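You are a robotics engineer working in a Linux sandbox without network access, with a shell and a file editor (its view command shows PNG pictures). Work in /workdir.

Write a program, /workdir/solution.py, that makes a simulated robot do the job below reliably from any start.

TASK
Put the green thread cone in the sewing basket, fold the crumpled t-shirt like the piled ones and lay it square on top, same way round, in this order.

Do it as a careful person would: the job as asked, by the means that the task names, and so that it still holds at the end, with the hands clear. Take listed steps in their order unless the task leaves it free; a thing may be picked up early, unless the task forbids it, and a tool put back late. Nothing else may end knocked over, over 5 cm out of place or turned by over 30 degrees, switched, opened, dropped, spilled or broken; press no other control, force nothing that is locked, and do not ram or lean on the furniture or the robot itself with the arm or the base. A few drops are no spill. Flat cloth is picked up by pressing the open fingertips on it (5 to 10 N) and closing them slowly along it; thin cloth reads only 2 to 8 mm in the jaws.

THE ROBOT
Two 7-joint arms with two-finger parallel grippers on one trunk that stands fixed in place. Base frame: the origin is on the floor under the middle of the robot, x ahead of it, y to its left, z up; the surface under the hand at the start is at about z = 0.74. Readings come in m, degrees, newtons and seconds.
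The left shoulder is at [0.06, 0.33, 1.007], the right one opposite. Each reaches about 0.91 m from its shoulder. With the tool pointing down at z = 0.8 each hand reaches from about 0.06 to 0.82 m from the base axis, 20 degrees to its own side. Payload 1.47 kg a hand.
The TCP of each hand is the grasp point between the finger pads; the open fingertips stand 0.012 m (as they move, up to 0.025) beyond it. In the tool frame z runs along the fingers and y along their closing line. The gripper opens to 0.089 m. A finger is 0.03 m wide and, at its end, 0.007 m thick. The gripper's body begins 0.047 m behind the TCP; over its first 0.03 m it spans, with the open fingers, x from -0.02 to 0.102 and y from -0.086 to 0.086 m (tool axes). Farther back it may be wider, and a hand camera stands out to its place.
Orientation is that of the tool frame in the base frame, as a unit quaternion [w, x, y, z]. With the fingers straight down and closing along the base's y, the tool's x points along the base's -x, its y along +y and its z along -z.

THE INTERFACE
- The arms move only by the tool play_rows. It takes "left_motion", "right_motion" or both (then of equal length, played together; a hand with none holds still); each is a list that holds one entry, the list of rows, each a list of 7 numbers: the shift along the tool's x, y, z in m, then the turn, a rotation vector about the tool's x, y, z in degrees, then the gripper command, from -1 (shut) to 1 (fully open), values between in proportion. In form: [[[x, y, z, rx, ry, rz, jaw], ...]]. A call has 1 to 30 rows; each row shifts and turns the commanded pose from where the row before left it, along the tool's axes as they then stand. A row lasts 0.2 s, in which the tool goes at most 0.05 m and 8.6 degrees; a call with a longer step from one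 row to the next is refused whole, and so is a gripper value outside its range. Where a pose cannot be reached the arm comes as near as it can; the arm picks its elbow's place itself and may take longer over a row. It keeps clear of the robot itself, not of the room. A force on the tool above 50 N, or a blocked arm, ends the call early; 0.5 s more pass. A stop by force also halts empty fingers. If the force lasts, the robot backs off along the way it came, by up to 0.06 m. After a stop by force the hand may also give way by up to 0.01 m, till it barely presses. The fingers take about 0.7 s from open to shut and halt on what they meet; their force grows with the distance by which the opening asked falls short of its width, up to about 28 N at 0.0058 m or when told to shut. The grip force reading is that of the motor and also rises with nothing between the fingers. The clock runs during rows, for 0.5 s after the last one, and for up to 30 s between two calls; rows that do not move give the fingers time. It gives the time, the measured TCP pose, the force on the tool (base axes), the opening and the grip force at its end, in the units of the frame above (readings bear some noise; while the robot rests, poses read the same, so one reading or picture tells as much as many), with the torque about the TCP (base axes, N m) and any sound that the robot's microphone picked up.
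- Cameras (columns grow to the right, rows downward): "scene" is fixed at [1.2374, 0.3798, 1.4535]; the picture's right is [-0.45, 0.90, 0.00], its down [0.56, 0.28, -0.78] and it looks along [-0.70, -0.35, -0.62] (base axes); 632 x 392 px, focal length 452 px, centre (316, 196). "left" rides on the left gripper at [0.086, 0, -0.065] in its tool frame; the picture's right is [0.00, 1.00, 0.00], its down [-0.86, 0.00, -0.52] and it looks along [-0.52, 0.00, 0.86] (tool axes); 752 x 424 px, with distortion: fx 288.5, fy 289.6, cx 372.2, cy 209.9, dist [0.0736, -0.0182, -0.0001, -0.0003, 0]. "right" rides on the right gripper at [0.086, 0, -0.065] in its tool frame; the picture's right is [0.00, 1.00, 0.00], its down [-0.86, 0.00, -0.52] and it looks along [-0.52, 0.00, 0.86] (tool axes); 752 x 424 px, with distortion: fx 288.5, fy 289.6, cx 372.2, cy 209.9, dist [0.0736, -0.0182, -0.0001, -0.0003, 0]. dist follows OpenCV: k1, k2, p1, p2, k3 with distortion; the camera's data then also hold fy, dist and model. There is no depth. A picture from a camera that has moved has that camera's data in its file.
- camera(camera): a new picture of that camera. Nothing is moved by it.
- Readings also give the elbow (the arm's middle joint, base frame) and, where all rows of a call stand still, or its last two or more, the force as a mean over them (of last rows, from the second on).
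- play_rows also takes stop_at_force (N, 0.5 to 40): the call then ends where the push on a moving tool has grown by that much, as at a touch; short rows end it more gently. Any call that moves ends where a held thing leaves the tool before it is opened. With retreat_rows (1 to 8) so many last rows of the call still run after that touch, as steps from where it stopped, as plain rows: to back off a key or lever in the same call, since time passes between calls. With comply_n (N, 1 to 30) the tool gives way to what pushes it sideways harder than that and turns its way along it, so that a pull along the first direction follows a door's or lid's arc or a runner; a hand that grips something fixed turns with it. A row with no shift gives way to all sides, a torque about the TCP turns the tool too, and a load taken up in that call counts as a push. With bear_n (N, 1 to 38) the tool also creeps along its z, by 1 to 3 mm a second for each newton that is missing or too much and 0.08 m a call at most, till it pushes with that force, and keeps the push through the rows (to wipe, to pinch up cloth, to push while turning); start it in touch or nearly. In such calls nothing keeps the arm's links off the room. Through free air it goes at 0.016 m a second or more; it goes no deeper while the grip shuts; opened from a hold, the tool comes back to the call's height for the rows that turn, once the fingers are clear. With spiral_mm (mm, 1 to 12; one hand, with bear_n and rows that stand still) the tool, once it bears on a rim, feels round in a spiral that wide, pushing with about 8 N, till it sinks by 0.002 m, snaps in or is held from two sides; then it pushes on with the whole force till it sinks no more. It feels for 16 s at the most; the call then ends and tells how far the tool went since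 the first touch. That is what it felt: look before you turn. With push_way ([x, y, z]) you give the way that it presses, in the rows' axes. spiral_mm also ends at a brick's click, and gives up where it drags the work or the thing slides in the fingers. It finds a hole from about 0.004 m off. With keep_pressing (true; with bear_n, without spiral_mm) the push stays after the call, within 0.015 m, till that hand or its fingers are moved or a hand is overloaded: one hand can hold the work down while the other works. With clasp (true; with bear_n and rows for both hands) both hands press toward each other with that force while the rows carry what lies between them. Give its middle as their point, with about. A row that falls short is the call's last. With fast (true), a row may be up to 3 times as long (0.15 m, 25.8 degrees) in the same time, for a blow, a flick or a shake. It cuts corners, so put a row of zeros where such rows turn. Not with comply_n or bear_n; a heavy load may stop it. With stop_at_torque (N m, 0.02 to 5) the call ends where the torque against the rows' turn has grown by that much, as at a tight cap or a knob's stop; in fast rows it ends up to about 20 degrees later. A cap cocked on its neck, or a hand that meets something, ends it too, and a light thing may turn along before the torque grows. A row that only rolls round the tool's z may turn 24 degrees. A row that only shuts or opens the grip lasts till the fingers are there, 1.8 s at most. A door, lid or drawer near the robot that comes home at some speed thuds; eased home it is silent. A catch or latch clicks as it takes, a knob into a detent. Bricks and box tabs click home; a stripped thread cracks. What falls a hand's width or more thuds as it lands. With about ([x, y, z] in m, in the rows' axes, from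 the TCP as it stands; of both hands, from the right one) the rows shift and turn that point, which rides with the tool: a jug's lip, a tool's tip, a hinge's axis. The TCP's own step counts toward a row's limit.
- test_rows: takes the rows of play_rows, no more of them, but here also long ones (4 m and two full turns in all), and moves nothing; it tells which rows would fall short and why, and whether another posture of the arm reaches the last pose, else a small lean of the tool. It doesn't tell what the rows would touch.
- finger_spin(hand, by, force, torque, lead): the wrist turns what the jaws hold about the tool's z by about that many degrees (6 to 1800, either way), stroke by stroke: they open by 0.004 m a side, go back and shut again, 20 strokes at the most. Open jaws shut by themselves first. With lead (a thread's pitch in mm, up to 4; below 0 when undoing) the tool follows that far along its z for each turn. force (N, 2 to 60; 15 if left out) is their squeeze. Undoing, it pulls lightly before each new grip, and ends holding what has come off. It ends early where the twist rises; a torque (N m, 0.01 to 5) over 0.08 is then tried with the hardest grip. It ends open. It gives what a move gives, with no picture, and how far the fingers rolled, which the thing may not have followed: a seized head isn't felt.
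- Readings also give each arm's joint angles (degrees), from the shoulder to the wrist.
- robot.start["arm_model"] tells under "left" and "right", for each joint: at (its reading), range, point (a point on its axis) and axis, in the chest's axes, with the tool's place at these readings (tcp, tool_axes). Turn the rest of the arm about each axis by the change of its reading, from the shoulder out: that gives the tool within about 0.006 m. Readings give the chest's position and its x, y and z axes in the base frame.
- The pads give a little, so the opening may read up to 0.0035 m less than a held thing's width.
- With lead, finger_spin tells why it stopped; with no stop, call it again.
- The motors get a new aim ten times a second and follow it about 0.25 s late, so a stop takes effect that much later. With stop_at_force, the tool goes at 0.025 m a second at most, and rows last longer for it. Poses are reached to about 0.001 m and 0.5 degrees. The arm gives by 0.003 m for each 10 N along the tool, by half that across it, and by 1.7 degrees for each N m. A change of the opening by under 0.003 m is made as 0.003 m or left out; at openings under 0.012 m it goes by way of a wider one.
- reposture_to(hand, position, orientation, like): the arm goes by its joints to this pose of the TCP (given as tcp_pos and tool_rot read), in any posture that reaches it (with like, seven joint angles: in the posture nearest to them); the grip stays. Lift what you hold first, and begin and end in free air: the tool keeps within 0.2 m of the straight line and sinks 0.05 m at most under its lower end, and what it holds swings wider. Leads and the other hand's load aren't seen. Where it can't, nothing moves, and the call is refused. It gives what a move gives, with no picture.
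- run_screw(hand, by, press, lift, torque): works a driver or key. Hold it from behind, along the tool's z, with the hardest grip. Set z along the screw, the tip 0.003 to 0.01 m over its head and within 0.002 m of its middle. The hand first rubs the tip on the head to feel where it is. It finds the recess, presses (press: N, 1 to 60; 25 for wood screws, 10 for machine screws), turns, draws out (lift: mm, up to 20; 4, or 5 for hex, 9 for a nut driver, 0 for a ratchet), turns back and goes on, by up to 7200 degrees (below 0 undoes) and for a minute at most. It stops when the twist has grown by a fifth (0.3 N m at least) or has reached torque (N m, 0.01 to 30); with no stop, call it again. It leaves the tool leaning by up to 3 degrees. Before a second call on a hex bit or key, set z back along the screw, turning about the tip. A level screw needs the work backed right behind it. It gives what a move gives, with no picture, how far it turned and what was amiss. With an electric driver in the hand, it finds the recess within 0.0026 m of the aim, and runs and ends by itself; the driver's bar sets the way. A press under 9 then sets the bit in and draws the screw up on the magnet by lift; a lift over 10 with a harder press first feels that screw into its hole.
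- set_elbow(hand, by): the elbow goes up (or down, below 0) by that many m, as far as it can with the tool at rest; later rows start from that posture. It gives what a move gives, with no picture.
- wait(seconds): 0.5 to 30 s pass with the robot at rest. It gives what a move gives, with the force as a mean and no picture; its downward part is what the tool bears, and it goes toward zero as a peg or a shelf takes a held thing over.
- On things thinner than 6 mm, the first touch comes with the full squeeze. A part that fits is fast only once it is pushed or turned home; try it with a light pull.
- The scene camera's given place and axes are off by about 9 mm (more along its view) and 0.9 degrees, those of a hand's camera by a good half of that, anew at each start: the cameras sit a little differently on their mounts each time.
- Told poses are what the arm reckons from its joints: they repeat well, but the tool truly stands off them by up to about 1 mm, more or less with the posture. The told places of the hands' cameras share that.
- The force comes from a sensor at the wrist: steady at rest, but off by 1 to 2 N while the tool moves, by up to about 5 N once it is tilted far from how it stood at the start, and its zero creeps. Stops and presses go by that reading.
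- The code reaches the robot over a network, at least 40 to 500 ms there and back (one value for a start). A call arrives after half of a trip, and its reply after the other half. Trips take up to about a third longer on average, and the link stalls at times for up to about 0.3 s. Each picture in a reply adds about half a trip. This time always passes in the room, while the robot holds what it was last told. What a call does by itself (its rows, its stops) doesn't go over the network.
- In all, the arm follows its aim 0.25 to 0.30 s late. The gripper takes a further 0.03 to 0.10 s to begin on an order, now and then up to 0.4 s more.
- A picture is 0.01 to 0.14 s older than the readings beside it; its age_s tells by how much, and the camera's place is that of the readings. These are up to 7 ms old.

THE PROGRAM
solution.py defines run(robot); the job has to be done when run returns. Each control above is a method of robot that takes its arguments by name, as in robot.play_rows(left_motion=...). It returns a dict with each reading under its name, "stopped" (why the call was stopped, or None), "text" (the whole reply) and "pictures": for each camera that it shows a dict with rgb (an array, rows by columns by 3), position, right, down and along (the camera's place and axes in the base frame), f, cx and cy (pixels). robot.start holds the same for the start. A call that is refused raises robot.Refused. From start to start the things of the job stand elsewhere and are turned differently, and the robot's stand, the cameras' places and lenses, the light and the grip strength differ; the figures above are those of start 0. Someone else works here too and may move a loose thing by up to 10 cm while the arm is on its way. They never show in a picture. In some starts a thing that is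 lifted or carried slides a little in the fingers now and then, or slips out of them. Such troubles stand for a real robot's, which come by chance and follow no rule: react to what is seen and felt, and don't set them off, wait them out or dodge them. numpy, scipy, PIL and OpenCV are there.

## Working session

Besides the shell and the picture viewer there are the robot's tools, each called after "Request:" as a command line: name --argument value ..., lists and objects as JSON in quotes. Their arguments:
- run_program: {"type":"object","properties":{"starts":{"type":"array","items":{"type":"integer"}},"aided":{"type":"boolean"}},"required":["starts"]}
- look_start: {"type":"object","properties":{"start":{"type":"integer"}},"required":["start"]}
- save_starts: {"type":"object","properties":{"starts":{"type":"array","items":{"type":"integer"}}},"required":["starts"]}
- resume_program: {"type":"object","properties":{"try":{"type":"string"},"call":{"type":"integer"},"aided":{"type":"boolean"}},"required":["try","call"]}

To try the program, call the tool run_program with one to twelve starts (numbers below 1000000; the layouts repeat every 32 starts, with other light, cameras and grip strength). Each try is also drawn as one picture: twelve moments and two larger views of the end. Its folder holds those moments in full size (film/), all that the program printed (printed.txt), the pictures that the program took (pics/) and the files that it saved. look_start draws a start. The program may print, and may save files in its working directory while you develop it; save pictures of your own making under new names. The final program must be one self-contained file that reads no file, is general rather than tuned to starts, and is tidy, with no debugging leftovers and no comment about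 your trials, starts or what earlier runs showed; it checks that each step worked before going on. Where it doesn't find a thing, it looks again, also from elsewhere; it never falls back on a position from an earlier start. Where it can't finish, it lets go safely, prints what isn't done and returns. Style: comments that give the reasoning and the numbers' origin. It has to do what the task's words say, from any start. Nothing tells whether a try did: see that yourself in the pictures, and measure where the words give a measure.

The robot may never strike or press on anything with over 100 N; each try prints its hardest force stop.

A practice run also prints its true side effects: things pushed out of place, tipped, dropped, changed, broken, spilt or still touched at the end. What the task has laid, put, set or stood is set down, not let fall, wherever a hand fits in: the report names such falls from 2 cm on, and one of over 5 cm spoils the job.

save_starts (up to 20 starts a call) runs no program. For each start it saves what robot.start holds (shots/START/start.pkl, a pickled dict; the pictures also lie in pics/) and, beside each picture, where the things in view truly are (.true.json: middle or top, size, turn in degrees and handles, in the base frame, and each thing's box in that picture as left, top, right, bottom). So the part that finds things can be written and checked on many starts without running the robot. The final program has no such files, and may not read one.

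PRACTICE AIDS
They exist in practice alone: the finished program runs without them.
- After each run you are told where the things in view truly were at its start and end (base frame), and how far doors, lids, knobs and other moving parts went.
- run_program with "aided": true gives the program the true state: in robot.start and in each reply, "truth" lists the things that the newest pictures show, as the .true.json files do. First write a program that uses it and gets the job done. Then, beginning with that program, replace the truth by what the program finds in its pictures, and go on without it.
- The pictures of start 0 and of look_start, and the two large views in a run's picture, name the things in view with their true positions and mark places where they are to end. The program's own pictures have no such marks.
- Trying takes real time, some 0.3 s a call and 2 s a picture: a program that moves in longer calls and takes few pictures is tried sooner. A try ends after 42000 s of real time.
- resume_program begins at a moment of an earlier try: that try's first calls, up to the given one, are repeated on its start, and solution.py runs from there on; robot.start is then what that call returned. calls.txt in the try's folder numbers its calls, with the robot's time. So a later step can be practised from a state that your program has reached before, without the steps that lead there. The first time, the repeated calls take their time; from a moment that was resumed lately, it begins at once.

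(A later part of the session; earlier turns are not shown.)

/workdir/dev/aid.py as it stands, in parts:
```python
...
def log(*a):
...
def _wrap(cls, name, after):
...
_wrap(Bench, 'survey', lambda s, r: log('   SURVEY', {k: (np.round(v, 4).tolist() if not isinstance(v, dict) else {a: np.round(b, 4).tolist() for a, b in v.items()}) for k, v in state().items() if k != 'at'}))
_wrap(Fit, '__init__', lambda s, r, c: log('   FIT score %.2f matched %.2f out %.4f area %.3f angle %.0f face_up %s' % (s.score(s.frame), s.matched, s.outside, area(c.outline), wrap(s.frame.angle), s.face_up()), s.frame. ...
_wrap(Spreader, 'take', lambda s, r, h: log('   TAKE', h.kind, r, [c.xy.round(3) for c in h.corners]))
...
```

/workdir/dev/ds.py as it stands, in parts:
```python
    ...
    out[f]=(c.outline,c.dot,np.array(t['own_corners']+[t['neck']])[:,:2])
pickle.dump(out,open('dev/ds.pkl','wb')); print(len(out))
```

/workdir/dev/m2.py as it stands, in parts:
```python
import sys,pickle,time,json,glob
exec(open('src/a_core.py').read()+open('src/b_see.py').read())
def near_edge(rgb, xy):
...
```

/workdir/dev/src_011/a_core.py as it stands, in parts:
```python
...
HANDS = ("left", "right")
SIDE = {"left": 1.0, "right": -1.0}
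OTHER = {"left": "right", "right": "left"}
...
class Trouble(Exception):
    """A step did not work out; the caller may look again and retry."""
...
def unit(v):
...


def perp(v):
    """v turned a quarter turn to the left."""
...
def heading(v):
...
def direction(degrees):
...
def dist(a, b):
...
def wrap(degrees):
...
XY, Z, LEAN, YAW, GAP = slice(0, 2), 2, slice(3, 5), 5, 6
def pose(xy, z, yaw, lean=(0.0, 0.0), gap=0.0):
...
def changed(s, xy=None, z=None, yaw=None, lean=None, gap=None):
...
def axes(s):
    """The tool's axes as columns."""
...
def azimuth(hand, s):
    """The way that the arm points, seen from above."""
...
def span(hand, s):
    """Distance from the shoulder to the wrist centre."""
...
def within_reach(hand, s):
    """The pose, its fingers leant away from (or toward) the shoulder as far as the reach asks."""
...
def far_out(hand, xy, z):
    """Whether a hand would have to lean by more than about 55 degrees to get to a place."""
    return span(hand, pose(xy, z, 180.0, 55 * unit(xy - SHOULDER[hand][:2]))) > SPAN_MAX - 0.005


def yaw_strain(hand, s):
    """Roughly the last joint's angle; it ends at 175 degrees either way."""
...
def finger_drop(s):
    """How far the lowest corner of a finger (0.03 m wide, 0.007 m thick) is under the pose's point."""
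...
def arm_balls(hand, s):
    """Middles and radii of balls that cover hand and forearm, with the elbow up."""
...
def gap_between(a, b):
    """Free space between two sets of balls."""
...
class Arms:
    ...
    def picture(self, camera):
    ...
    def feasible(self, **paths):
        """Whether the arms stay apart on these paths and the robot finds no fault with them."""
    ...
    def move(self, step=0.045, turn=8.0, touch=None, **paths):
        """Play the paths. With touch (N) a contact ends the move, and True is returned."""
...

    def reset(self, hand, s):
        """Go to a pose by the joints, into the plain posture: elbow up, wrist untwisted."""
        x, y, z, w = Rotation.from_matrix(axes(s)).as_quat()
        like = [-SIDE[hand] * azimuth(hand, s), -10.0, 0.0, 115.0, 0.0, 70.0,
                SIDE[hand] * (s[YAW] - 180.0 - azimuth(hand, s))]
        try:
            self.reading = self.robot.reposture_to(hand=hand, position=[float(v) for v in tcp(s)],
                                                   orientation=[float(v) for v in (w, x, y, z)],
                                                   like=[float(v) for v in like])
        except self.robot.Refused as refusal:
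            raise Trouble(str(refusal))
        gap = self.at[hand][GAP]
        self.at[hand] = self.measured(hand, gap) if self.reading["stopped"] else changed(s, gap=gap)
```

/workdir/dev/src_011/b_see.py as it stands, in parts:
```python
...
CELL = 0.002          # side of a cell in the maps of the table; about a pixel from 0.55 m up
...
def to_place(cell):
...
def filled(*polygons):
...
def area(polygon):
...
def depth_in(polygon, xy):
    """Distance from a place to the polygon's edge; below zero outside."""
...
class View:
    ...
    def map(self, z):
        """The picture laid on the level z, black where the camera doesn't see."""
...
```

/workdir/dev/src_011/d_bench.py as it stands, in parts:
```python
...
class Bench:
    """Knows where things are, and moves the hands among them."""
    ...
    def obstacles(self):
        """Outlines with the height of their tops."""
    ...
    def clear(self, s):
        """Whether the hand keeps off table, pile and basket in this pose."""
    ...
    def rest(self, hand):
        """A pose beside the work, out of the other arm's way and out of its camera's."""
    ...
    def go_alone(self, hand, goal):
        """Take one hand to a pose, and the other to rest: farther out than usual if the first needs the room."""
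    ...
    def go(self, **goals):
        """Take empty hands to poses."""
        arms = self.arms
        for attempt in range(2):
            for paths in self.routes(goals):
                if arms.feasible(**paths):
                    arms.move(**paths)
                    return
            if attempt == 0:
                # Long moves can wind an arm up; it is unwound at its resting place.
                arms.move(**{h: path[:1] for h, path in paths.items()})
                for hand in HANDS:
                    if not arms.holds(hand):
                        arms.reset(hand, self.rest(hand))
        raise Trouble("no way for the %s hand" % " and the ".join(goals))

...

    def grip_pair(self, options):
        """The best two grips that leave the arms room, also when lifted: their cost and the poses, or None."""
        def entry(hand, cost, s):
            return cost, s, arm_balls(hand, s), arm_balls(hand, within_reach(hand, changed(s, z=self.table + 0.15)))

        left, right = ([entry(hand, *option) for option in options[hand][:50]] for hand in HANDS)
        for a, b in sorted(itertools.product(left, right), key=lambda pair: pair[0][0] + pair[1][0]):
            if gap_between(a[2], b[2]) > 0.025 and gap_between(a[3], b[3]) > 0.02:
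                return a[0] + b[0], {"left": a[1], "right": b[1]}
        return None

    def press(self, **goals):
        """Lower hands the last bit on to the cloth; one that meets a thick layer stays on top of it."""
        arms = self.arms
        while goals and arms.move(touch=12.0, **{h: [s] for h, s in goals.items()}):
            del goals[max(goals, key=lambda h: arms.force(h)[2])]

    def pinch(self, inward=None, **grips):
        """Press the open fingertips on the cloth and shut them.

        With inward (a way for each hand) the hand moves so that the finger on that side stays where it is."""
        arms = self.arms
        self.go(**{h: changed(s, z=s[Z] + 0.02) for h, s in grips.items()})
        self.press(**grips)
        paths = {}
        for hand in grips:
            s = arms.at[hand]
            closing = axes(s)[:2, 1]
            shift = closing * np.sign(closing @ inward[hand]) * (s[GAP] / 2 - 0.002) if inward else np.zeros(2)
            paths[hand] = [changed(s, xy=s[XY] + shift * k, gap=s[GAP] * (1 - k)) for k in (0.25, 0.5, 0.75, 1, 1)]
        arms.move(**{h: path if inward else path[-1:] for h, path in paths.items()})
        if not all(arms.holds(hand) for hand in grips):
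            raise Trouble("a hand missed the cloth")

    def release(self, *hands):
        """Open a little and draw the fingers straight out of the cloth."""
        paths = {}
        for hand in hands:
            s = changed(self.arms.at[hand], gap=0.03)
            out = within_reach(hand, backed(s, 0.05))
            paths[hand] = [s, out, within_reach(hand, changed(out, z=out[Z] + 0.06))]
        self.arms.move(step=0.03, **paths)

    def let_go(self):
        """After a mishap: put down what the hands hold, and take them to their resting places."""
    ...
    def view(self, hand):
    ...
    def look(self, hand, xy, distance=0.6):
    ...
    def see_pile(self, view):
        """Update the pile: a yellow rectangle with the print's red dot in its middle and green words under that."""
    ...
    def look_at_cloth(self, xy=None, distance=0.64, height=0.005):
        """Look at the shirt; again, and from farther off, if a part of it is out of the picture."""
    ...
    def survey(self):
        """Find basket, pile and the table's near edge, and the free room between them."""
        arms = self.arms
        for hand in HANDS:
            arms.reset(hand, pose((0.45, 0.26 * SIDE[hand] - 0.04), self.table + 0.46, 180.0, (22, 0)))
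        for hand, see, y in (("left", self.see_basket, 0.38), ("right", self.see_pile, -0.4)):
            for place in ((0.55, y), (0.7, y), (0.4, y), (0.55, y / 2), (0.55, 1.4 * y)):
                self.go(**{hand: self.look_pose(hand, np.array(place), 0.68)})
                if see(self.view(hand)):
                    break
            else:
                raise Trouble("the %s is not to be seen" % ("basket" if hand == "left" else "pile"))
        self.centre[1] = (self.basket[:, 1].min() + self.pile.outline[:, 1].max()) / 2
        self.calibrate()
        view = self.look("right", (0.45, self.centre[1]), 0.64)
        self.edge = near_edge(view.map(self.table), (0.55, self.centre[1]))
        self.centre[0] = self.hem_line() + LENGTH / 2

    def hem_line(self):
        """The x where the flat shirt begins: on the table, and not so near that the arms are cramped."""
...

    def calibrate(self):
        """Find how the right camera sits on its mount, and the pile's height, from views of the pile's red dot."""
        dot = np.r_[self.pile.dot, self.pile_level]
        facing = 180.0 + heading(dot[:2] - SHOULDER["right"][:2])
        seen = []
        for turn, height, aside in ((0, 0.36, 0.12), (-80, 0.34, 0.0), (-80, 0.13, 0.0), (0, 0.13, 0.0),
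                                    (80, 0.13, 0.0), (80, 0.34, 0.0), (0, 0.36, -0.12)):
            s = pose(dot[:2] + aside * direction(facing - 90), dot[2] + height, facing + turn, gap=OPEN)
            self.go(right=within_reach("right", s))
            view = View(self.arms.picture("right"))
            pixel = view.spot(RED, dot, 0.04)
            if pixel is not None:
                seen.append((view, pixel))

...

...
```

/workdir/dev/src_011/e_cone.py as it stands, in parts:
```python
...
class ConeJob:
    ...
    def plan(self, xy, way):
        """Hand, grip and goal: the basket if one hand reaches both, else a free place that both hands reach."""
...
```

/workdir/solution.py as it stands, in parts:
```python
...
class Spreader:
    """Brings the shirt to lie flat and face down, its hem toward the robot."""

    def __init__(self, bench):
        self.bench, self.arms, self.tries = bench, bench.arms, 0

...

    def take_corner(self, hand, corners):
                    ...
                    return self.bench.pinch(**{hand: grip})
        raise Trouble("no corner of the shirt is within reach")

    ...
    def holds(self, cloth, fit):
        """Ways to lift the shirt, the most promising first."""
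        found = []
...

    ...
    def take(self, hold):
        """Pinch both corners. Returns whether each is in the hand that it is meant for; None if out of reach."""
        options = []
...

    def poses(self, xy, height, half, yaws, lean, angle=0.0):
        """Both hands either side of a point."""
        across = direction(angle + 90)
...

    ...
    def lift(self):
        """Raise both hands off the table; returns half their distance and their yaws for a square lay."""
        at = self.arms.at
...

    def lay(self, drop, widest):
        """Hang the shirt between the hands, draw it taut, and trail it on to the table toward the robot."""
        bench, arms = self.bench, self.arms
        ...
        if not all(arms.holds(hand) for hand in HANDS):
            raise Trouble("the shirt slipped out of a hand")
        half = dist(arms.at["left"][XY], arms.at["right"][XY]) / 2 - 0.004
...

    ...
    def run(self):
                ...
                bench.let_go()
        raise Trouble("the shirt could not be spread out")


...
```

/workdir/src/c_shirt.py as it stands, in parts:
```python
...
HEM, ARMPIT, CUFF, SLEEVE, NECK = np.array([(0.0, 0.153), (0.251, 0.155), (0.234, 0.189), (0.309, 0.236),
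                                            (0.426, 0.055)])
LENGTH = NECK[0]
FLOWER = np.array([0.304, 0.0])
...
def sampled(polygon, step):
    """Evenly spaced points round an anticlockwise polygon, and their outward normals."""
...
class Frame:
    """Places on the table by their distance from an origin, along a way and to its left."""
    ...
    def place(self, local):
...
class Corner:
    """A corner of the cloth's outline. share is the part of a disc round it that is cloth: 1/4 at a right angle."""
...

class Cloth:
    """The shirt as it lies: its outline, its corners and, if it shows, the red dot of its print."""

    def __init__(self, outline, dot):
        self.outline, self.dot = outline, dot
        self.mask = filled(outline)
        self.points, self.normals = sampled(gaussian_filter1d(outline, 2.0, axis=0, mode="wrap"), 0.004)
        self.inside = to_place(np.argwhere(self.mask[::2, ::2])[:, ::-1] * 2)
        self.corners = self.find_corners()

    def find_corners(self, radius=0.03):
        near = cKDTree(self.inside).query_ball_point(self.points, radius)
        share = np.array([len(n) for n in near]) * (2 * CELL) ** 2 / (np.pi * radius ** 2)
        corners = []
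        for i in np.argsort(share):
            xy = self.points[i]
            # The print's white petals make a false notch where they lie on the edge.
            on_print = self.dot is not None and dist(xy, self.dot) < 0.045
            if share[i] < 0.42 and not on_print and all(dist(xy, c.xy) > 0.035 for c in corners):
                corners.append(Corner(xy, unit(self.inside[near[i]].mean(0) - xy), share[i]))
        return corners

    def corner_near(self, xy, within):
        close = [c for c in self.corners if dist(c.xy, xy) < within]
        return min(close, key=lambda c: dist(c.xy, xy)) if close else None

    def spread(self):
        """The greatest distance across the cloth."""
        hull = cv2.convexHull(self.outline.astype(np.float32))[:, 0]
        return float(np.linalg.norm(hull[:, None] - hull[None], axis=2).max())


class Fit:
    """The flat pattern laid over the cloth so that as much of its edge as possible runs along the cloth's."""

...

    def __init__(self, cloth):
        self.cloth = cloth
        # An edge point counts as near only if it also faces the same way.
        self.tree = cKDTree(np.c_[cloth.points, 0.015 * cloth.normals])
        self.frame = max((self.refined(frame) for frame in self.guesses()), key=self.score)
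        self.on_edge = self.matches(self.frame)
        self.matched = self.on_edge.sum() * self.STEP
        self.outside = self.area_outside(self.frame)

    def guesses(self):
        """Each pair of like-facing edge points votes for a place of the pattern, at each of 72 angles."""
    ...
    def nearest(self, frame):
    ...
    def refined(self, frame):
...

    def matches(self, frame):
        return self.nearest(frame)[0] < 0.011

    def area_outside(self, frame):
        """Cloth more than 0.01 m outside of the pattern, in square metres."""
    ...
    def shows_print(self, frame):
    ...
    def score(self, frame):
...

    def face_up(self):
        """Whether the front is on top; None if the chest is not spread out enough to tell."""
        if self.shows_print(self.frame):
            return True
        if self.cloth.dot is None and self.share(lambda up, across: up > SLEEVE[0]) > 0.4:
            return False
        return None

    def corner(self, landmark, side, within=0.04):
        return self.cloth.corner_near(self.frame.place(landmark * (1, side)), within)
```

```bash
cd /workdir; python3 - <<'EOF'
s=open('src/c_shirt.py').read()
a=s.index('class Cloth:'); b=s.index('class Fit:')
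s=s[:a]+'''class Cloth:
    """The shirt as it lies: its outline and, if it shows, the red dot of its print."""

    def __init__(self, outline, dot):
        self.outline, self.dot = outline, dot
        self.points, self.normals = sampled(gaussian_filter1d(outline, 1.5, axis=0, mode="wrap"), 0.004)
        self.inside = to_place(np.argwhere(filled(outline)[::2, ::2])[:, ::-1] * 2)
        radius = 0.03
        near = cKDTree(self.inside).query_ball_point(self.points, radius)
        self.shares = np.array([len(n) for n in near]) * (2 * CELL) ** 2 / (np.pi * radius ** 2)
        self.inwards = np.array([unit(self.inside[n].mean(0) - p) for n, p in zip(near, self.points)])

    def corner(self, way, near=None, within=np.inf):
        """The corner that stands out farthest along a way, within a distance of a place; or None."""
        merit = self.points @ unit(way) - 0.15 * self.shares
        if near is not None:
            merit[np.linalg.norm(self.points - near, axis=1) > within] = -np.inf
        i = np.argmax(merit)
        if np.isinf(merit[i]) or (near is not None and self.shares[i] > 0.44):
            return None
        return Corner(self.points[i], self.inwards[i], self.shares[i])

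    def extremes(self):
        """The two corners farthest apart, and the one that lies farthest from the line between them."""
        apart = np.linalg.norm(self.points[:, None] - self.points[None], axis=2)
        a, b = self.points[list(np.unravel_index(np.argmax(apart), apart.shape))]
        aside = max((self.corner(side * perp(b - a)) for side in (1, -1)), key=lambda c: abs((c.xy - a) @ perp(b - a)))
        return self.corner(a - b), self.corner(b - a), aside


'''+s[b:]
s=s.replace('''    def __init__(self, cloth):
        self.cloth = cloth
        # An edge''','''    def __init__(self, cloth, guess=None):
        self.cloth = cloth
        # An edge''')
s=s.replace('''        self.frame = max((self.refined(frame) for frame in self.guesses()), key=self.score)
        self.on_edge = self.matches(self.frame)
        self.matched = self.on_edge.sum() * self.STEP
        self.outside = self.area_outside(self.frame)
''','''        self.frame = max((self.refined(frame) for frame in ([guess] if guess else self.guesses())), key=self.score)
        self.on_edge = self.nearest(self.frame)[0] < 0.011
''')
s=s.replace('''    def matches(self, frame):
        return self.nearest(frame)[0] < 0.011

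''','')
a=s.index('    def face_up(self):')
s=s[:a]+'''    def face_up(self):
        """Whether the front is on top; None if the chest is not spread out enough to tell."""
        chest = self.frame.place([FLOWER + (0.06, 0.0), FLOWER + (0.0, 0.05), FLOWER - (0.0, 0.05)])
        if min(depth_in(self.cloth.outline, p) for p in chest) < 0.0:
            return None
        return True if self.shows_print(self.frame) else False if self.cloth.dot is None else None

    def hem_corner(self, side):
        return self.cloth.corner(self.frame.turned((-1, side)), self.frame.place(HEM * (1, side)), 0.05)

    def sleeve_tip(self, side):
        return self.cloth.corner(self.frame.turned((0.35, side)), self.frame.place(SLEEVE * (1, side)), 0.07)

    def side_share(self, side, low, high):
        return self.share(lambda up, across: (up > low) & (up < high) & (side * across > 0.05))

    def shows_hem(self):
        return (self.share(lambda up, across: up < 0.002) > 0.7
                and min(self.side_share(side, 0.002, 0.1) for side in (1, -1)) > 0.7)

    def shows_sleeves(self):
        """One sleeve and its shoulder in full are enough to tell where the other one's tip is."""
        return self.score(self.frame) > 0.55 and (
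            max(self.side_share(side, CUFF[0], LENGTH) for side in (1, -1)) > 0.55 or self.shows_hem())
'''
open('src/c_shirt.py','w').write(s)

s=open('src/a_core.py').read()
s=s.replace("more than about 55 degrees","more than 70 degrees").replace("55 * unit(xy","70 * unit(xy")
s=s.replace('''    def reset(self, hand, s):''','''    def untwist(self, hand):
        """With the upper arm upright, joints 1 and 3 drift against each other, and in time run into their ends."""
        if abs(self.reading[hand + "_joint angles"][2]) > 18:
            self.reset(hand, self.at[hand])

    def reset(self, hand, s):''')
open('src/a_core.py','w').write(s)

s=open('src/d_bench.py').read()
s=s.replace('''                    arms.move(**paths)
                    return
''','''                    arms.move(**paths)
                    for hand, goal in goals.items():
                        if goal[Z] > self.table + 0.22:
                            arms.untwist(hand)
                    return
''')
a=s.index('    def grip_pair(self'); b=s.index('    def press(self')
s=s[:a]+'''    def best_pair(self, options):
        """Of each hand's paths, listed with their costs, the cheapest two that leave the arms room; or None."""
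        left, right = ([(cost, path, [arm_balls(hand, s) for s in path]) for cost, path in options[hand][:50]]
                       for hand in HANDS)
        for a, b in sorted(itertools.product(left, right), key=lambda pair: pair[0][0] + pair[1][0]):
            if all(gap_between(*balls) > 0.022 for balls in zip(a[2], b[2])):
                return a[0] + b[0], {"left": a[1], "right": b[1]}
        return None

'''+s[b:]
a=s.index('    def pinch(self'); b=s.index('    def release(self')
s=s[:a]+'''    def pinch(self, grips, ends=None):
        """Press the open fingertips on the cloth and shut them; with ends, the hands slide there as they shut."""
        arms = self.arms
        self.go(**{h: changed(s, z=s[Z] + 0.02) for h, s in grips.items()})
        self.press(**grips)
        paths = {}
        for hand in grips:
            s = arms.at[hand]
            shift = ends[hand][XY] - grips[hand][XY] if ends else np.zeros(2)
            paths[hand] = [changed(s, xy=s[XY] + shift * k, gap=s[GAP] * (1 - k)) for k in (0.25, 0.5, 0.75, 1, 1)]
        arms.move(**{h: path if ends else path[-1:] for h, path in paths.items()})
        if not all(arms.holds(hand) for hand in grips):
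            raise Trouble("a hand missed the cloth")

'''+s[b:]
s=s.replace('''        self.centre[0] = self.hem_line() + LENGTH / 2
''','''        self.centre[0] = self.hem_line() + LENGTH / 2
''')
s=s.replace('''    def calibrate(self):''','''    def folding_place(self):
        """Where the flat shirt is to lie: clear of pile and basket, and as near the middle as that allows.

        Each side is folded by both hands, so each arm has to reach across to the other's hem corner."""
        def cost(frame):
            inside = max(depth_in(outline, p) for outline, _ in self.obstacles() for p in frame.place(Fit.points[::3]))
            return (10 * max(0.0, inside + 0.025) + abs(frame.origin[1]) + 0.3 * abs(frame.place(FLOWER)[1])
                    + 0.003 * abs(frame.angle))

        return min((Frame((max(self.edge + 0.02 + HEM[1] * abs(direction(angle)[1]), self.hem_line()), y), angle)
                    for angle in range(-20, 21, 5) for y in self.centre[1] + np.arange(-0.15, 0.151, 0.01)), key=cost)

    def calibrate(self):''')
open('src/d_bench.py','w').write(s)
EOF
cat > src/f_spread.py <<'EOF'


# ------------------------------------------------------- spreading the shirt

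HEM_GRIP, INSET = "diagonal", 0.014


class Hold:
    """Two corners to lift the shirt by, how far it hangs under them, and how far apart they can be at most."""

    def __init__(self, kind, corners, drop, widest, left_first=None):
        self.kind, self.corners, self.drop, self.widest = kind, corners, drop, widest
        self.left_first = left_first      # whether the first corner is meant for the left hand; None: either


class Spreader:
    """Brings the shirt to lie flat and face down, its hem toward the robot.

    Hung from any two points and trailed on to the table, it shows true corners on its far side. From those it
    gets to the sleeves' tips; hung from them it shows its hem, and hung from that it falls flat."""

    def __init__(self, bench):
        self.bench, self.arms = bench, bench.arms
        self.history = []                 # the kinds of hold so far

    def drag_out(self, corners):
        """Hang the shirt from one corner, so that it comes undone, and trail it across the table."""
        bench, arms = self.bench, self.arms
        options = [(30 * rank + cost, hand, grip) for rank, corner in enumerate(corners) for hand in HANDS
                   for cost, grip in bench.grips(hand, corner.xy + INSET * corner.inward, corner.inward, 0.04, slack=90)]
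        if not options:
            raise Trouble("no corner of the shirt is within reach")
        _, hand, grip = min(options, key=lambda option: option[0])
        side = SIDE[hand]
        bench.go_alone(hand, within_reach(hand, changed(grip, z=bench.table + 0.15)))
        bench.pinch({hand: grip})
        x, y, yaw = bench.hem_line() + 0.12, bench.centre[1], 180.0 + 20 * side
        # The shirt is 0.5 m at its longest.
        path = [changed(arms.at[hand], z=bench.table + 0.15),
                pose((x, y - 0.14 * side), bench.table + 0.52, yaw, (20, -25 * side)),
                pose((x, y + 0.15 * side), bench.table + 0.07, yaw, (5, -15 * side)),
                pose((x, y + 0.2 * side), bench.table + 0.025, yaw, (0, -10 * side))]
        arms.move(**{hand: [within_reach(hand, s) for s in path]})
        bench.release(hand)

    def holds(self, cloth, fit):
        """Ways to lift the shirt, the most promising first."""
        face_up, last = fit.face_up(), self.history[-1:]
        # Laid face down with its hem near, the shirt has its left side (+1) in the left hand.
        left_first = None if face_up is None else not face_up
        found = []
        if fit.shows_hem():
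            found.append(Hold("hem", [fit.hem_corner(side) for side in (1, -1)], LENGTH, 2 * HEM[1], left_first))
        if fit.shows_sleeves():
            sleeves = Hold("sleeves", [fit.sleeve_tip(side) for side in (1, -1)], 0.33, 2 * SLEEVE[1], left_first)
            found.insert(len(found) if last == ["sleeves"] else 0, sleeves)
        a, b, apex = cloth.extremes()
        a, b = sorted((a, b), key=lambda corner: corner.share - 0.5 * dist(corner.xy, apex.xy))
        # After a lay, the corners farthest apart are those just let go: they would only give the same again.
        pairs = [(a, b), (apex, a), (apex, b)] if last in ([], ["drag"], ["mishap"]) else [(apex, a), (apex, b)]
        if self.history[-3:] != ["corners"] * 3:
            found += [Hold("corners", pair, 0.38, 0.5) for pair in pairs if dist(pair[0].xy, pair[1].xy) > 0.22]
        return [hold for hold in found if None not in hold.corners]

    def grips_for(self, kind, left, right):
        bench, line = self.bench, unit(left.xy - right.xy)
        if line[1] < -0.25:               # the arms would cross
            return None
        options = {}
        for hand, corner in (("left", left), ("right", right)):
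            if kind == "hem" and HEM_GRIP == "along":
                up = perp(line) * np.sign(perp(line) @ corner.inward)
                grips = bench.grips(hand, corner.xy - 0.018 * SIDE[hand] * line + 0.003 * up, line, 0.04, slack=45)
            else:
                grips = bench.grips(hand, corner.xy + INSET * corner.inward, corner.inward, 0.04, slack=90)
            # The hands will turn with the line between them till that lies square to the robot.
            options[hand] = sorted(((cost + 0.4 * max(0.0, abs(s[YAW] - wrap(heading(line) - 90.0) - 180.0) - 60),
                                     [s, within_reach(hand, changed(s, z=bench.table + 0.15))]) for cost, s in grips),
                                   key=lambda option: option[0])
        return bench.best_pair(options)

    def take(self, hold):
        """Pinch both corners. Returns whether each is in the hand that it is meant for; None if out of reach."""
        options = []
        for first in (True, False):
            pair = self.grips_for(hold.kind, *(hold.corners if first else hold.corners[::-1]))
            if pair:
                options.append((hold.left_first not in (None, first), *pair))
        if not options:
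            return None
        swapped, _, paths = min(options, key=lambda option: option[:2])
        self.bench.pinch({hand: path[0] for hand, path in paths.items()})
        return not swapped

    def poses(self, xy, height, half, yaws, lean, angle=0.0):
        """Both hands either side of a point."""
        across = direction(angle + 90)
        found = {}
        for hand in HANDS:
            out = SIDE[hand] * across
            s = within_reach(hand, pose(xy + half * out, self.bench.table + height, yaws[hand] + angle,
                                        lean * direction(angle) - (12 if half < 0.13 else 3) * out))
            plain = 180.0 + azimuth(hand, s)
            s[YAW] = np.clip(s[YAW], plain - 120, plain + 120)
            while not self.bench.clear(s):
                s[Z] += 0.005
            found[hand] = s
        return found

    def through(self, *stations, **options):
        return self.arms.move(**{hand: [poses[hand] for poses in stations] for hand in HANDS}, **options)

    def lift(self):
        """Raise both hands off the table; returns half their distance and their yaws for a square lay."""
        at = self.arms.at
        line = at["left"][:3] - at["right"][:3]
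        angle, half = wrap(heading(line) - 90.0), max(0.46 * np.linalg.norm(line), 0.09)
        yaws = {hand: at[hand][YAW] - angle for hand in HANDS}
        top = max(self.bench.table + 0.13, *(at[hand][Z] for hand in HANDS))
        stations = [{hand: within_reach(hand, changed(at[hand], xy=at[hand][XY] - 0.04 * SIDE[hand] * line[:2], z=top))
                     for hand in HANDS}]
        if abs(angle) > 45:
            # With one hand behind the other, they come side by side before they go higher.
            stations.append(self.poses(at["right"][XY] + line[:2] / 2, 0.16, half, yaws, 0, 35 * np.sign(angle)))
        self.through(*stations, step=0.035)
        return half, yaws

    def lay(self, hold):
        """Hang the shirt between the hands, draw it taut, and trail it on to the table toward the robot."""
        bench, arms, drop = self.bench, self.arms, hold.drop
        frame = bench.folding_place() if hold.kind == "hem" else Frame((bench.hem_line(), bench.centre[1]), 0.0)
        half, yaws = self.lift()
        near, far = 0.012, drop + 0.04
        while any(far_out(h, frame.place((far, SIDE[h] * half)), bench.table + drop + 0.02) for h in HANDS):
            far -= 0.01
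        high = self.poses(frame.place((far, 0)), drop + 0.02, half, yaws, 15, frame.angle)
        between = (arms.at["left"][XY] + arms.at["right"][XY]) / 2
        self.through(self.poses((between + 2 * frame.place((far, 0))) / 3, drop, half, yaws, 15, frame.angle), high)
        # Slack cloth pulls with under 1 N; taut, the force rises at once.
        self.through({h: changed(s, xy=frame.place((far, SIDE[h] * max(hold.widest / 2, half)))) for h, s in high.items()},
                     step=0.005, touch=2.5)
        if not all(arms.holds(hand) for hand in HANDS):
            raise Trouble("the shirt slipped out of a hand")
        half = dist(arms.at["left"][XY], arms.at["right"][XY]) / 2 - 0.004
        self.through(*(self.poses(frame.place((near + k * (far - near), 0)), height, half, yaws, 30, frame.angle)
                       for k, height in ((0.55, 0.55 * drop), (0.1, 0.045), (0.0, 0.016))), step=0.035)
        bench.release(*HANDS)

    def change_hands(self, hold):
        """Turn the shirt about: put the corners down one behind the other, and take each with the other hand."""
        bench = self.bench
        half, yaws = self.lift()
        half = min(half, 0.17)
        side = -1.0 if bench.centre[1] > 0 else 1.0      # they go to the side nearer to the robot's middle
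        end = np.array([bench.hem_line() + 0.03 + half, bench.centre[1] + 0.12 * side])
        start = end - (0, 0.24 * side)
        angle = -84.0 * side
        self.through(self.poses(start, 0.28, half, yaws, 0, angle / 2), self.poses(start, 0.25, half, yaws, 0, angle),
                     self.poses(end, 0.02, half, yaws, 0, angle))
        put = {hand: self.arms.at[hand][XY].copy() for hand in HANDS}
        bench.release(*HANDS)
        cloth = bench.look_at_cloth()
        corners = [cloth.corner(put[hand] - start, put[hand], 0.06) for hand in ("right", "left")]
        if None in corners or not self.take(Hold(hold.kind, corners, hold.drop, hold.widest, True)):
            raise Trouble("the shirt could not be taken the other way round")

    def is_flat(self, fit):
        """Face down, both sides straight, at its full length (the hem may be curled) and with both sleeves out."""
        local = fit.frame.local(fit.cloth.points)
        tips = [fit.sleeve_tip(side) for side in (1, -1)]
        sleeves_out = None not in tips and min(abs(fit.frame.local(tip.xy)[1]) for tip in tips) > 0.187
        return (fit.face_up() is False and abs(wrap(fit.frame.angle)) < 35 and np.ptp(local[:, 0]) > LENGTH - 0.035
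                and min(fit.side_share(side, 0.04, 0.2) for side in (1, -1)) > 0.7 and sleeves_out)

    def step(self, cloth, fit):
        """Lift the shirt once and lay it down again; returns the kind of hold."""
        a, b, apex = cloth.extremes()
        if dist(a.xy, b.xy) < 0.28:
            # A heap is taken where it is nearest.
            self.drag_out([cloth.corner((-1, 0)), a, b, apex])
            return "drag"
        for hold in self.holds(cloth, fit):
            as_meant = self.take(hold)
            if as_meant is not None:
                if hold.kind == "sleeves" and not as_meant:
                    self.change_hands(hold)
                self.lay(hold)
                return hold.kind
        self.drag_out([a, b, apex] if self.history[-1:] == ["drag"] else [apex, a, b])
        return "drag"

    def run(self):
        bench = self.bench
        for _ in range(10):
            try:
                cloth = bench.look_at_cloth()
                fit = Fit(cloth)
                if self.is_flat(fit):
                    return fit
                self.history.append(self.step(cloth, fit))
            except Trouble:
                self.history.append("mishap")
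                bench.let_go()
        raise Trouble("the shirt could not be spread out")
EOF
cat > src/g_fold.py <<'EOF'


# --------------------------------------------------------- folding and piling

SIDE_GRIP, SIDE_BITE, END_LEAN, SWEEP, SCOOP, BITE = "across", 0.022, 25, 0.02, 45, 0.03


class Folder:
    def __init__(self, bench, fit):
        self.bench, self.arms, self.fit = bench, bench.arms, fit

    def arcs(self, hand, start, goal, crease, inward, height, along=False):
        """Paths, with their costs, that pinch the cloth at start and carry it over a crease to the goal."""
        bench, gap, options = self.bench, 0.04, []
        before, after = (crease - start) @ inward, (goal - crease) @ inward
        for cost, grip in bench.grips(hand, start, perp(inward) if along else inward, gap, slack=30):
            # The inner finger stays where it presses and the outer one sweeps the edge up to it.
            closing = axes(grip)[:2, 1]
            opened = grip if along else changed(grip, xy=grip[XY] - closing * np.sign(closing @ inward) * (gap / 2 - 0.002))
            for lean in ({END_LEAN, 0} if bench.clear(opened) else ()):
                path = [opened, changed(grip, gap=0.0)]
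                for k in np.linspace(0, 1, 7)[1:]:
                    # The radius grows to the full length of the flap on the way up, which draws out any pleat.
                    radius, share = before + (after - before) * min(1.0, 2 * k), min(1.0, 2 * k)
                    aside = (goal - start) - ((goal - start) @ inward) * inward
                    xy = grip[XY] + share * aside + inward * (before - radius * np.cos(np.pi * k))
                    z = grip[Z] + 0.85 * radius * np.sin(np.pi * k) + height * k
                    path.append(changed(path[1], xy=xy, z=z, lean=grip[LEAN] - lean * k * inward))
                if all(not far_out(hand, s[XY], s[Z]) for s in path):
                    path = path[:2] + [within_reach(hand, s) for s in path[2:]]
                    if max(yaw_strain(hand, s) for s in path) < 135:
                        options.append((cost + END_LEAN - lean, path))
        return sorted(options, key=lambda option: option[0])

    def fold(self, inward, plans):
        """Make a fold with both hands, by the cheapest of the plans."""
        bench, arms = self.bench, self.arms
        plans = [plan for plan in map(bench.best_pair, plans) if plan]
        if not plans:
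            raise Trouble("an edge of the shirt is out of reach")
        paths = min(plans, key=lambda plan: plan[0])[1]
        bench.pinch({h: path[0] for h, path in paths.items()}, {h: path[1] for h, path in paths.items()})
        arms.move(step=0.022, **{h: path[2:] for h, path in paths.items()})
        arms.picture("scene")
        if not all(arms.holds(hand) for hand in HANDS):
            raise Trouble("the shirt slipped out of a hand")
        if SWEEP:
            arms.move(step=0.01, **{h: [changed(s, gap=0.02), changed(s, gap=0.02),
                                        within_reach(h, changed(s, xy=s[XY] + SWEEP * inward, gap=0.02))]
                                    for h, s in arms.at.items()})
        bench.release(*HANDS)

    def fold_side(self, side):
        fit, half = self.fit, self.bench.pile.width / 2
        local = fit.frame.local(fit.cloth.points)
        # The hem may be curled, so lengths count from the collar.
        frame = Frame(fit.frame.place((local[abs(local[:, 1]) < 0.09, 0].max() - LENGTH, 0)), fit.frame.angle)
        inward, crease = -side * frame.left, frame.place((0, side * half))
        hem, tip = fit.hem_corner(side), fit.sleeve_tip(side)
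        if hem is None or tip is None:
            raise Trouble("a side of the shirt is in disorder")
        along = SIDE_GRIP == "along"
        bite = 0.008 if along else SIDE_BITE
        up, across = frame.local(hem.xy)[0] + 0.018, HEM[1] - bite
        corner = (frame.place((up, side * across)), frame.place((up, side * (2 * half - across))), crease, inward, 0.011, along)
        sleeve = (tip.xy + 0.024 * tip.inward, frame.place((SLEEVE[0] - 0.003, side * (2 * half - SLEEVE[1] + 0.028))),
                  crease, inward, 0.018)
        self.fold(inward, [{hand: self.arcs(hand, *sleeve), OTHER[hand]: self.arcs(OTHER[hand], *corner)} for hand in HANDS])
        self.fit = Fit(self.bench.look_at_cloth(frame.place((0.21, 0)), 0.55), fit.frame)

    def strip(self, cloth, frame):
        """The frame along the middle of the cloth between its two long edges, from its near end; its length and width."""
        local, facing = frame.local(cloth.points), cloth.normals @ frame.left
        low, high = local[:, 0].min(), local[:, 0].max()
        inner = (local[:, 0] > low + 0.02) & (local[:, 0] < high - 0.04)
        left, right = (np.polyfit(*local[inner & (side * facing > 0.7)].T, 1) for side in (1, -1))
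        slope, offset = (left + right) / 2
        frame = Frame(frame.place((low, offset + slope * low)), frame.angle + np.degrees(np.arctan(slope)))
        local = frame.local(cloth.points)
        end = np.median(local[(cloth.normals @ frame.up < -0.7) & (local[:, 0] < 0.04), 0])
        return (Frame(frame.place((end, 0)), frame.angle), local[:, 0].max() - end,
                np.polyval(left - right, (low + high) / 2))

    def fold_across(self):
        bench = self.bench
        frame, length, width = self.strip(self.fit.cloth, self.fit.frame)
        crease, bite = length - bench.pile.length, 0.026
        self.fold(frame.up, [{h: self.arcs(h, frame.place((bite, SIDE[h] * (width / 2 - 0.028))),
                                           frame.place((2 * crease - bite, SIDE[h] * (width / 2 - 0.03))),
                                           frame.place((crease, 0)), frame.up, 0.024) for h in HANDS}])
        return Frame(frame.place((crease, 0)), frame.angle)

    def pile_up(self, frame):
        bench, arms = self.bench, self.arms
        bench.see_pile(bench.look("right", bench.pile.centre, 0.45))
        cloth = bench.look_at_cloth(frame.place((0.11, 0)), 0.42, 0.012)
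        frame, length, width = self.strip(cloth, frame)
        end, up, pile = frame.origin, frame.up, bench.pile

        def scoop(low_finger, z, way, yaw, lean, gap):
            """The pose that has the tip of the lower finger's pad at a place."""
            s = pose(low_finger, z + 0.001, yaw, lean * way, gap)
            s[XY] += way * gap / 2 * np.cos(np.radians(lean))
            s[Z] += finger_drop(s)
            return s

        yaw = 270.0 + frame.angle
        if SCOOP:
            lean = next(l for l in range(SCOOP, -30, -5) if span("right", scoop(end - 0.02 * up, bench.table, up, yaw, l, 0.06)) > 0.19)
            bench.go(right=changed(scoop(end - 0.02 * up, bench.table + 0.03, up, yaw, lean, 0.06)), left=bench.rest("left"))
            arms.move(step=0.012, right=[scoop(end - 0.02 * up, bench.table, up, yaw, lean, 0.06), scoop(end + 0.005 * up, bench.table, up, yaw, lean, 0.06)]
                      + [scoop(end + (0.005 + k * (BITE - 0.01)) * up, bench.table, up, yaw, lean, 0.06 * (1 - k)) for k in (0.2, 0.4, 0.6, 0.75, 0.9)])
            arms.move(right=[changed(arms.at["right"], gap=0.0)])
        else:
            grip = within_reach("right", pose(end + BITE * up, bench.table + 0.003, yaw))
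            bench.pinch({"right": changed(grip, xy=grip[XY] - 0.025 * up, gap=0.055)}, {"right": grip})
        bench.view("right")
        if not arms.holds("right"):
            raise Trouble("the hand missed the folded shirt")
        s, length, top = arms.at["right"], length - 0.01, bench.pile_top
        near = pile.centre - pile.up * (pile.length / 2 - 0.012)
        turned = 90.0 + heading(pile.up)
        hang = top + length + 0.02
        path = [changed(s, xy=s[XY] + 0.02 * up, z=s[Z] + 0.07), changed(s, xy=s[XY] + 0.1 * up, z=s[Z] + 0.18, lean=(0, 0)),
                changed(s, xy=s[XY] + 0.12 * up, z=hang, lean=(0, 0))]
        arms.move(step=0.03, right=[within_reach("right", p) for p in path])
        bench.look("left", frame.place((0.12, 0)), 0.5) if False else None
        arms.picture("scene")
        path = [pose((s[XY] + 0.12 * up + pile.centre) / 2, hang, (yaw + turned) / 2),
                pose(near + pile.up * (length + 0.02), hang, turned, 10 * pile.up)]
        arms.move(step=0.03, right=[within_reach("right", p) for p in path])
        arms.picture("scene")
        for final in range(PUT_LEAN, -46, -15):
            last = pose(near, top + 0.02, turned, final * pile.up)
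            down = [within_reach("right", pose(near + pile.up * (0.5 * length + 0.015), top + 0.5 * length + 0.01, turned, 0.7 * final * pile.up)),
                    pose(near + pile.up * 0.025, last[Z] + 0.012, turned, final * pile.up), last]
            out = changed(last, xy=last[XY] - 0.03 * pile.up, z=last[Z] + 0.012, gap=0.03)
            away = [changed(last, gap=0.03)] * 3 + [out, changed(out, z=out[Z] + 0.03), within_reach("right", changed(out, z=out[Z] + 0.1))]
            if span("right", out) > 0.17 and arms.feasible(right=down + away):
                break
        arms.move(step=0.022, right=down)
        arms.picture("scene")
        arms.move(step=0.02, right=away)
        bench.look("right", pile.centre, 0.42)
        bench.look("right", pile.centre, 0.25)
        arms.picture("scene")

    def run(self):
        for side in (1, -1):
            self.fold_side(side)
        self.pile_up(self.fold_across())


def run(robot):
    bench = Bench(robot)
    try:
        bench.survey()
        ConeJob(bench).run()
        Folder(bench, Spreader(bench).run()).run()
    except Trouble as trouble:
        print("Not done:", trouble)
    bench.let_go()
EOF
sed -i 's/^SIDE_GRIP, SIDE_BITE, END_LEAN, SWEEP, SCOOP, BITE = .*/SIDE_GRIP, SIDE_BITE, END_LEAN, SWEEP, SCOOP, BITE, PUT_LEAN = "across", 0.022, 25, 0.02, 45, 0.03, 60/; /if False else None/d' src/g_fold.py
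python3 - <<'EOF'
s=open('/workdir/dev/aid.py').read()
s=s.replace("""_wrap(Fit, '__init__', lambda s, r, c: log('   FIT score %.2f matched %.2f out %.4f area %.3f angle %.0f face_up %s' % (s.score(s.frame), s.matched, s.outside, area(c.outline), wrap(s.frame.angle), s.face_up()), s.frame.origin.round(3)))""",
"""_wrap(Fit, '__init__', lambda s, r, c, *a: log('   FIT score %.2f hem %d sleeves %d area %.3f angle %.0f face_up %s' % (s.score(s.frame), s.shows_hem(), s.shows_sleeves(), area(c.outline), wrap(s.frame.angle), s.face_up()), s.frame.origin.round(3)))
_wrap(Folder, 'strip', lambda s, r, *a: log('   STRIP', r[0].origin.round(3), '%.1f length %.3f width %.3f' % (r[0].angle, r[1], r[2])))
_wrap(Bench, 'best_pair', lambda s, r, o: log('   PAIR', [len(v) for v in o.values()], r and (round(r[0]), [(p[0][3:6].round().tolist(), p[-1][3:6].round().tolist()) for p in r[1].values()])))""")
open('/workdir/dev/aid.py','w').write(s)
EOF
cat > dev/e1.py <<'EOF'
import sys,pickle,glob
exec(''.join(open(f).read() for f in sorted(glob.glob('src/[a-f]_*.py'))))
D=pickle.load(open('dev/ds.pkl','rb')); out=[]
for f,(o,dot,C) in D.items():
    c=Cloth(o,dot); ft=Fit(c)
    def lab(k): return (''.join('HHSSN'[i] for i in range(5) if dist(C[i],k.xy)<0.04) or 'x')
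    sp=Spreader.__new__(Spreader); sp.history=['corners']
    out.append('%s %.2f %s%s '%(f[14:-4].replace('_run',''),ft.score(ft.frame),str(ft.face_up())[0],' FLAT' if sp.is_flat(ft) else '')+' '.join(h.kind[0]+':'+'-'.join(map(lab,h.corners)) for h in sp.holds(c,ft)[:3]))
for i in range(0,len(out),3): print(*[x.ljust(48) for x in out[i:i+3]])
EOF
python3 dev/e1.py
```

```text
0/132 0.72 N c:H-H c:H-N                         0/144 0.83 T s:S-S c:S-S c:S-H                   0/156 0.85 N s:S-S h:H-H c:H-S                  
0/168 0.95 T s:S-S c:S-S c:S-H                   0/178_change_hands 0.65 N h:H-x c:x-H c:x-S      0/190 0.80 F c:S-H c:S-x                        
0/202 0.78 F s:S-S c:S-S c:S-H                   1/089 0.44 N c:H-S c:H-S                         1/101 0.57 T s:S-S c:H-S c:H-S                  
1/113 0.84 N s:S-S h:H-H c:H-S                   1/125 1.25 T s:S-S h:H-H c:S-S                   1/135_change_hands 0.62 N h:H-H c:H-S c:H-H     
1/147 0.74 F s:x-S h:H-H c:H-H                   1/159 0.85 F s:x-S c:x-S c:x-H                   1/171 0.74 F s:x-S c:x-H c:x-x                  
10/122 0.41 F c:HS-H c:HS-S                      10/134 0.45 N c:S-S c:S-H                        10/146 0.42 N c:S-H c:S-S                       
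10/158 0.47 F c:S-H c:S-S                        10/170 0.47 F c:S-H c:S-S                        10/182 0.48 F c:S-H c:S-S                       
13/123 0.41 N c:x-S c:x-S                        13/135 0.47 N c:x-S c:x-S                        13/147 0.47 N c:x-S c:x-S                       
13/159 0.49 N c:x-S c:x-S                        13/171 0.48 N c:x-S c:x-S                        13/183 0.47 N c:x-S c:x-S                       
13/195 0.46 N c:x-S c:x-S                        16/124 0.74 N h:H-H c:x-S c:x-H                  16/136 1.14 T s:S-S h:H-H c:S-H                 
16/148 0.90 T s:S-S c:S-S c:S-H                  16/160 0.87 N s:S-S h:H-H c:S-S                  16/172 1.28 T s:S-S h:H-H c:S-S                 
16/182_change_hands 0.71 N h:H-H c:H-S c:H-H     16/194 0.82 F FLAT s:S-x h:H-H c:x-H             21/116 0.56 T c:S-H c:S-x                       
21/128 0.69 F s:S-S c:H-H c:H-N                  21/140 0.66 F s:S-S c:S-S c:S-H                  21/161 0.92 N s:S-S h:H-H c:S-S                 
21/176 0.80 F FLAT s:S-S h:H-H c:S-S             21/188 1.09 F h:H-H c:S-H c:S-x                  22/108 0.36 N c:H-x c:H-S                       
22/120 0.48 N c:H-x c:H-S                        22/123 0.48 N c:H-x c:H-S                        22/135 0.53 N c:H-S c:H-x                       
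22/147 0.50 N c:H-S c:H-x                        22/150 0.50 N c:H-S c:H-x                        22/162 0.49 N c:H-S c:H-x                       
22/174 0.48 N c:H-S c:H-x                        22/177 0.48 N c:H-S c:H-x                        22/189 0.47 N c:H-S c:H-x                       
22/192 0.47 N c:H-S c:H-x                        26/089 0.50 T c:S-x c:S-x                        26/101 0.44 F c:x-x                             
26/113 0.48 F c:x-x c:x-x                        26/125 0.48 F c:x-x c:x-x                        26/137 0.43 N c:x-x c:x-x                       
26/149 0.40 N c:x-x c:x-H                        26/161 0.39 N c:x-x c:x-H                        27/123 0.47 N c:H-H                             
27/135 0.52 N c:S-x c:S-H                        27/147 0.73 T s:x-S c:H-x c:H-S                  27/159 0.76 N h:H-H c:S-S c:S-H                 
27/171 1.12 T s:S-S h:H-H c:S-S                  27/185 0.49 F c:x-S                              3/100 0.74 F s:S-S c:S-H c:S-S                  
3/112 0.89 N s:S-S h:H-H c:H-S                   3/124 0.92 F FLAT s:S-S h:H-H c:S-S              3/136 1.02 F s:S-S c:S-S c:S-H                  
3/148 0.98 F h:H-H c:x-H c:x-x                   3/160 0.51 N c:x-H                               3/172 0.40 N c:H-S c:H-H                        
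4/108 0.55 N h:H-H c:S-x c:S-H                   4/120 0.41 N c:S-H c:S-x                         4/132 0.57 N c:S-H c:S-x                        
4/144 0.66 T c:S-H c:S-x                         4/156 0.75 F s:S-S c:S-H c:S-S                   4/168 1.09 F FLAT s:x-S h:H-H c:S-H             
7/108 0.43 N c:H-S                               7/120 0.47 N c:H-S c:H-S                         7/132 0.52 N c:H-S c:H-S                        
7/144 0.54 N c:H-S c:H-S                         7/156 0.52 N c:H-S c:H-S                         7/168 0.52 N c:H-S c:H-S                        
7/180 0.53 N c:H-S c:H-S                        
```

```bash
cd /workdir; cat > dev/e2.py <<'EOF'
import sys,pickle,glob
exec(''.join(open(f).read() for f in sorted(glob.glob('src/[a-f]_*.py'))))
D=pickle.load(open('dev/ds.pkl','rb'))
for f,(o,dot,C) in D.items():
    if area(o)<0.115: continue
    c=Cloth(o,dot); ft=Fit(c); L=ft.frame.local(c.points); top=L[abs(L[:,1])<0.09,0].max(); s=''
    for side in (1,-1):
        t=ft.sleeve_tip(side)
        if t is None: s+=' none'.ljust(40); continue
        l=ft.frame.local(t.xy); s+=(' below %.3f v %.3f sh %.2f in %4.0f err %.3f'%(top-l[0],abs(l[1]),t.share,wrap(side*(heading(t.inward)-ft.frame.angle)+90),np.linalg.norm(C[2:4]-t.xy,axis=1).min()))+' |'
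    print(f[14:-8].ljust(7),s,'len %.3f'%np.ptp(L[:,0]),'%.1f %.1f'%tuple(ft.side_share(k,0.04,0.2) for k in (1,-1)))
EOF
python3 dev/e2.py
```

```text
0/168    below 0.100 v 0.205 sh 0.24 in   -4 err 0.004 | below 0.111 v 0.219 sh 0.29 in  -25 err 0.009 | len 0.399 0.9 0.9
0/190    none                                    below 0.109 v 0.227 sh 0.38 in   -8 err 0.018 | len 0.415 0.8 1.0
0/202    below 0.088 v 0.175 sh 0.33 in  -31 err 0.011 | below 0.100 v 0.199 sh 0.38 in   -9 err 0.033 | len 0.413 1.0 1.0
1/125    below 0.075 v 0.212 sh 0.22 in  -41 err 0.009 | below 0.078 v 0.195 sh 0.23 in  -33 err 0.005 | len 0.429 1.0 1.0
1/147    below 0.065 v 0.173 sh 0.42 in  -37 err 0.067 | below 0.122 v 0.201 sh 0.35 in   -4 err 0.005 | len 0.393 1.0 1.0
1/159    below 0.152 v 0.205 sh 0.37 in   20 err 0.062 | below 0.122 v 0.228 sh 0.35 in  -10 err 0.002 | len 0.391 0.8 1.0
1/171    below 0.084 v 0.200 sh 0.41 in  -35 err 0.058 | below 0.120 v 0.195 sh 0.43 in   -1 err 0.002 | len 0.425 1.0 0.4
16/136   below 0.069 v 0.194 sh 0.36 in  -43 err 0.016 | below 0.091 v 0.231 sh 0.37 in  -16 err 0.013 | len 0.432 1.0 1.0
16/172   below 0.102 v 0.227 sh 0.28 in  -19 err 0.012 | below 0.085 v 0.199 sh 0.27 in  -28 err 0.008 | len 0.420 1.0 1.0
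16/194   below 0.122 v 0.210 sh 0.37 in    1 err 0.006 | below 0.072 v 0.192 sh 0.43 in  -37 err 0.053 | len 0.402 1.0 1.0
21/128   below 0.139 v 0.186 sh 0.36 in    9 err 0.015 | below 0.089 v 0.220 sh 0.36 in  -42 err 0.015 | len 0.427 0.3 0.5
21/176   below 0.117 v 0.193 sh 0.28 in  -13 err 0.008 | below 0.103 v 0.191 sh 0.31 in  -33 err 0.013 | len 0.409 1.0 1.0
21/188   none                                    below 0.142 v 0.203 sh 0.37 in    8 err 0.006 | len 0.428 1.0 1.0
27/171   below 0.090 v 0.229 sh 0.33 in  -19 err 0.010 | below 0.071 v 0.180 sh 0.22 in  -60 err 0.005 | len 0.415 1.0 1.0
3/124    below 0.086 v 0.213 sh 0.29 in  -40 err 0.012 | below 0.089 v 0.197 sh 0.28 in  -45 err 0.012 | len 0.413 1.0 1.0
3/136    below 0.084 v 0.212 sh 0.31 in  -32 err 0.010 | below 0.085 v 0.194 sh 0.29 in  -38 err 0.007 | len 0.425 1.0 0.7
3/148    none                                    below 0.090 v 0.201 sh 0.42 in  -24 err 0.048 | len 0.428 1.0 1.0
4/156    below 0.100 v 0.247 sh 0.35 in   -9 err 0.013 | below 0.082 v 0.230 sh 0.35 in  -12 err 0.017 | len 0.411 0.2 1.0
4/168    below 0.141 v 0.206 sh 0.41 in    3 err 0.053 | below 0.081 v 0.200 sh 0.35 in  -30 err 0.024 | len 0.421 1.0 1.0
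```

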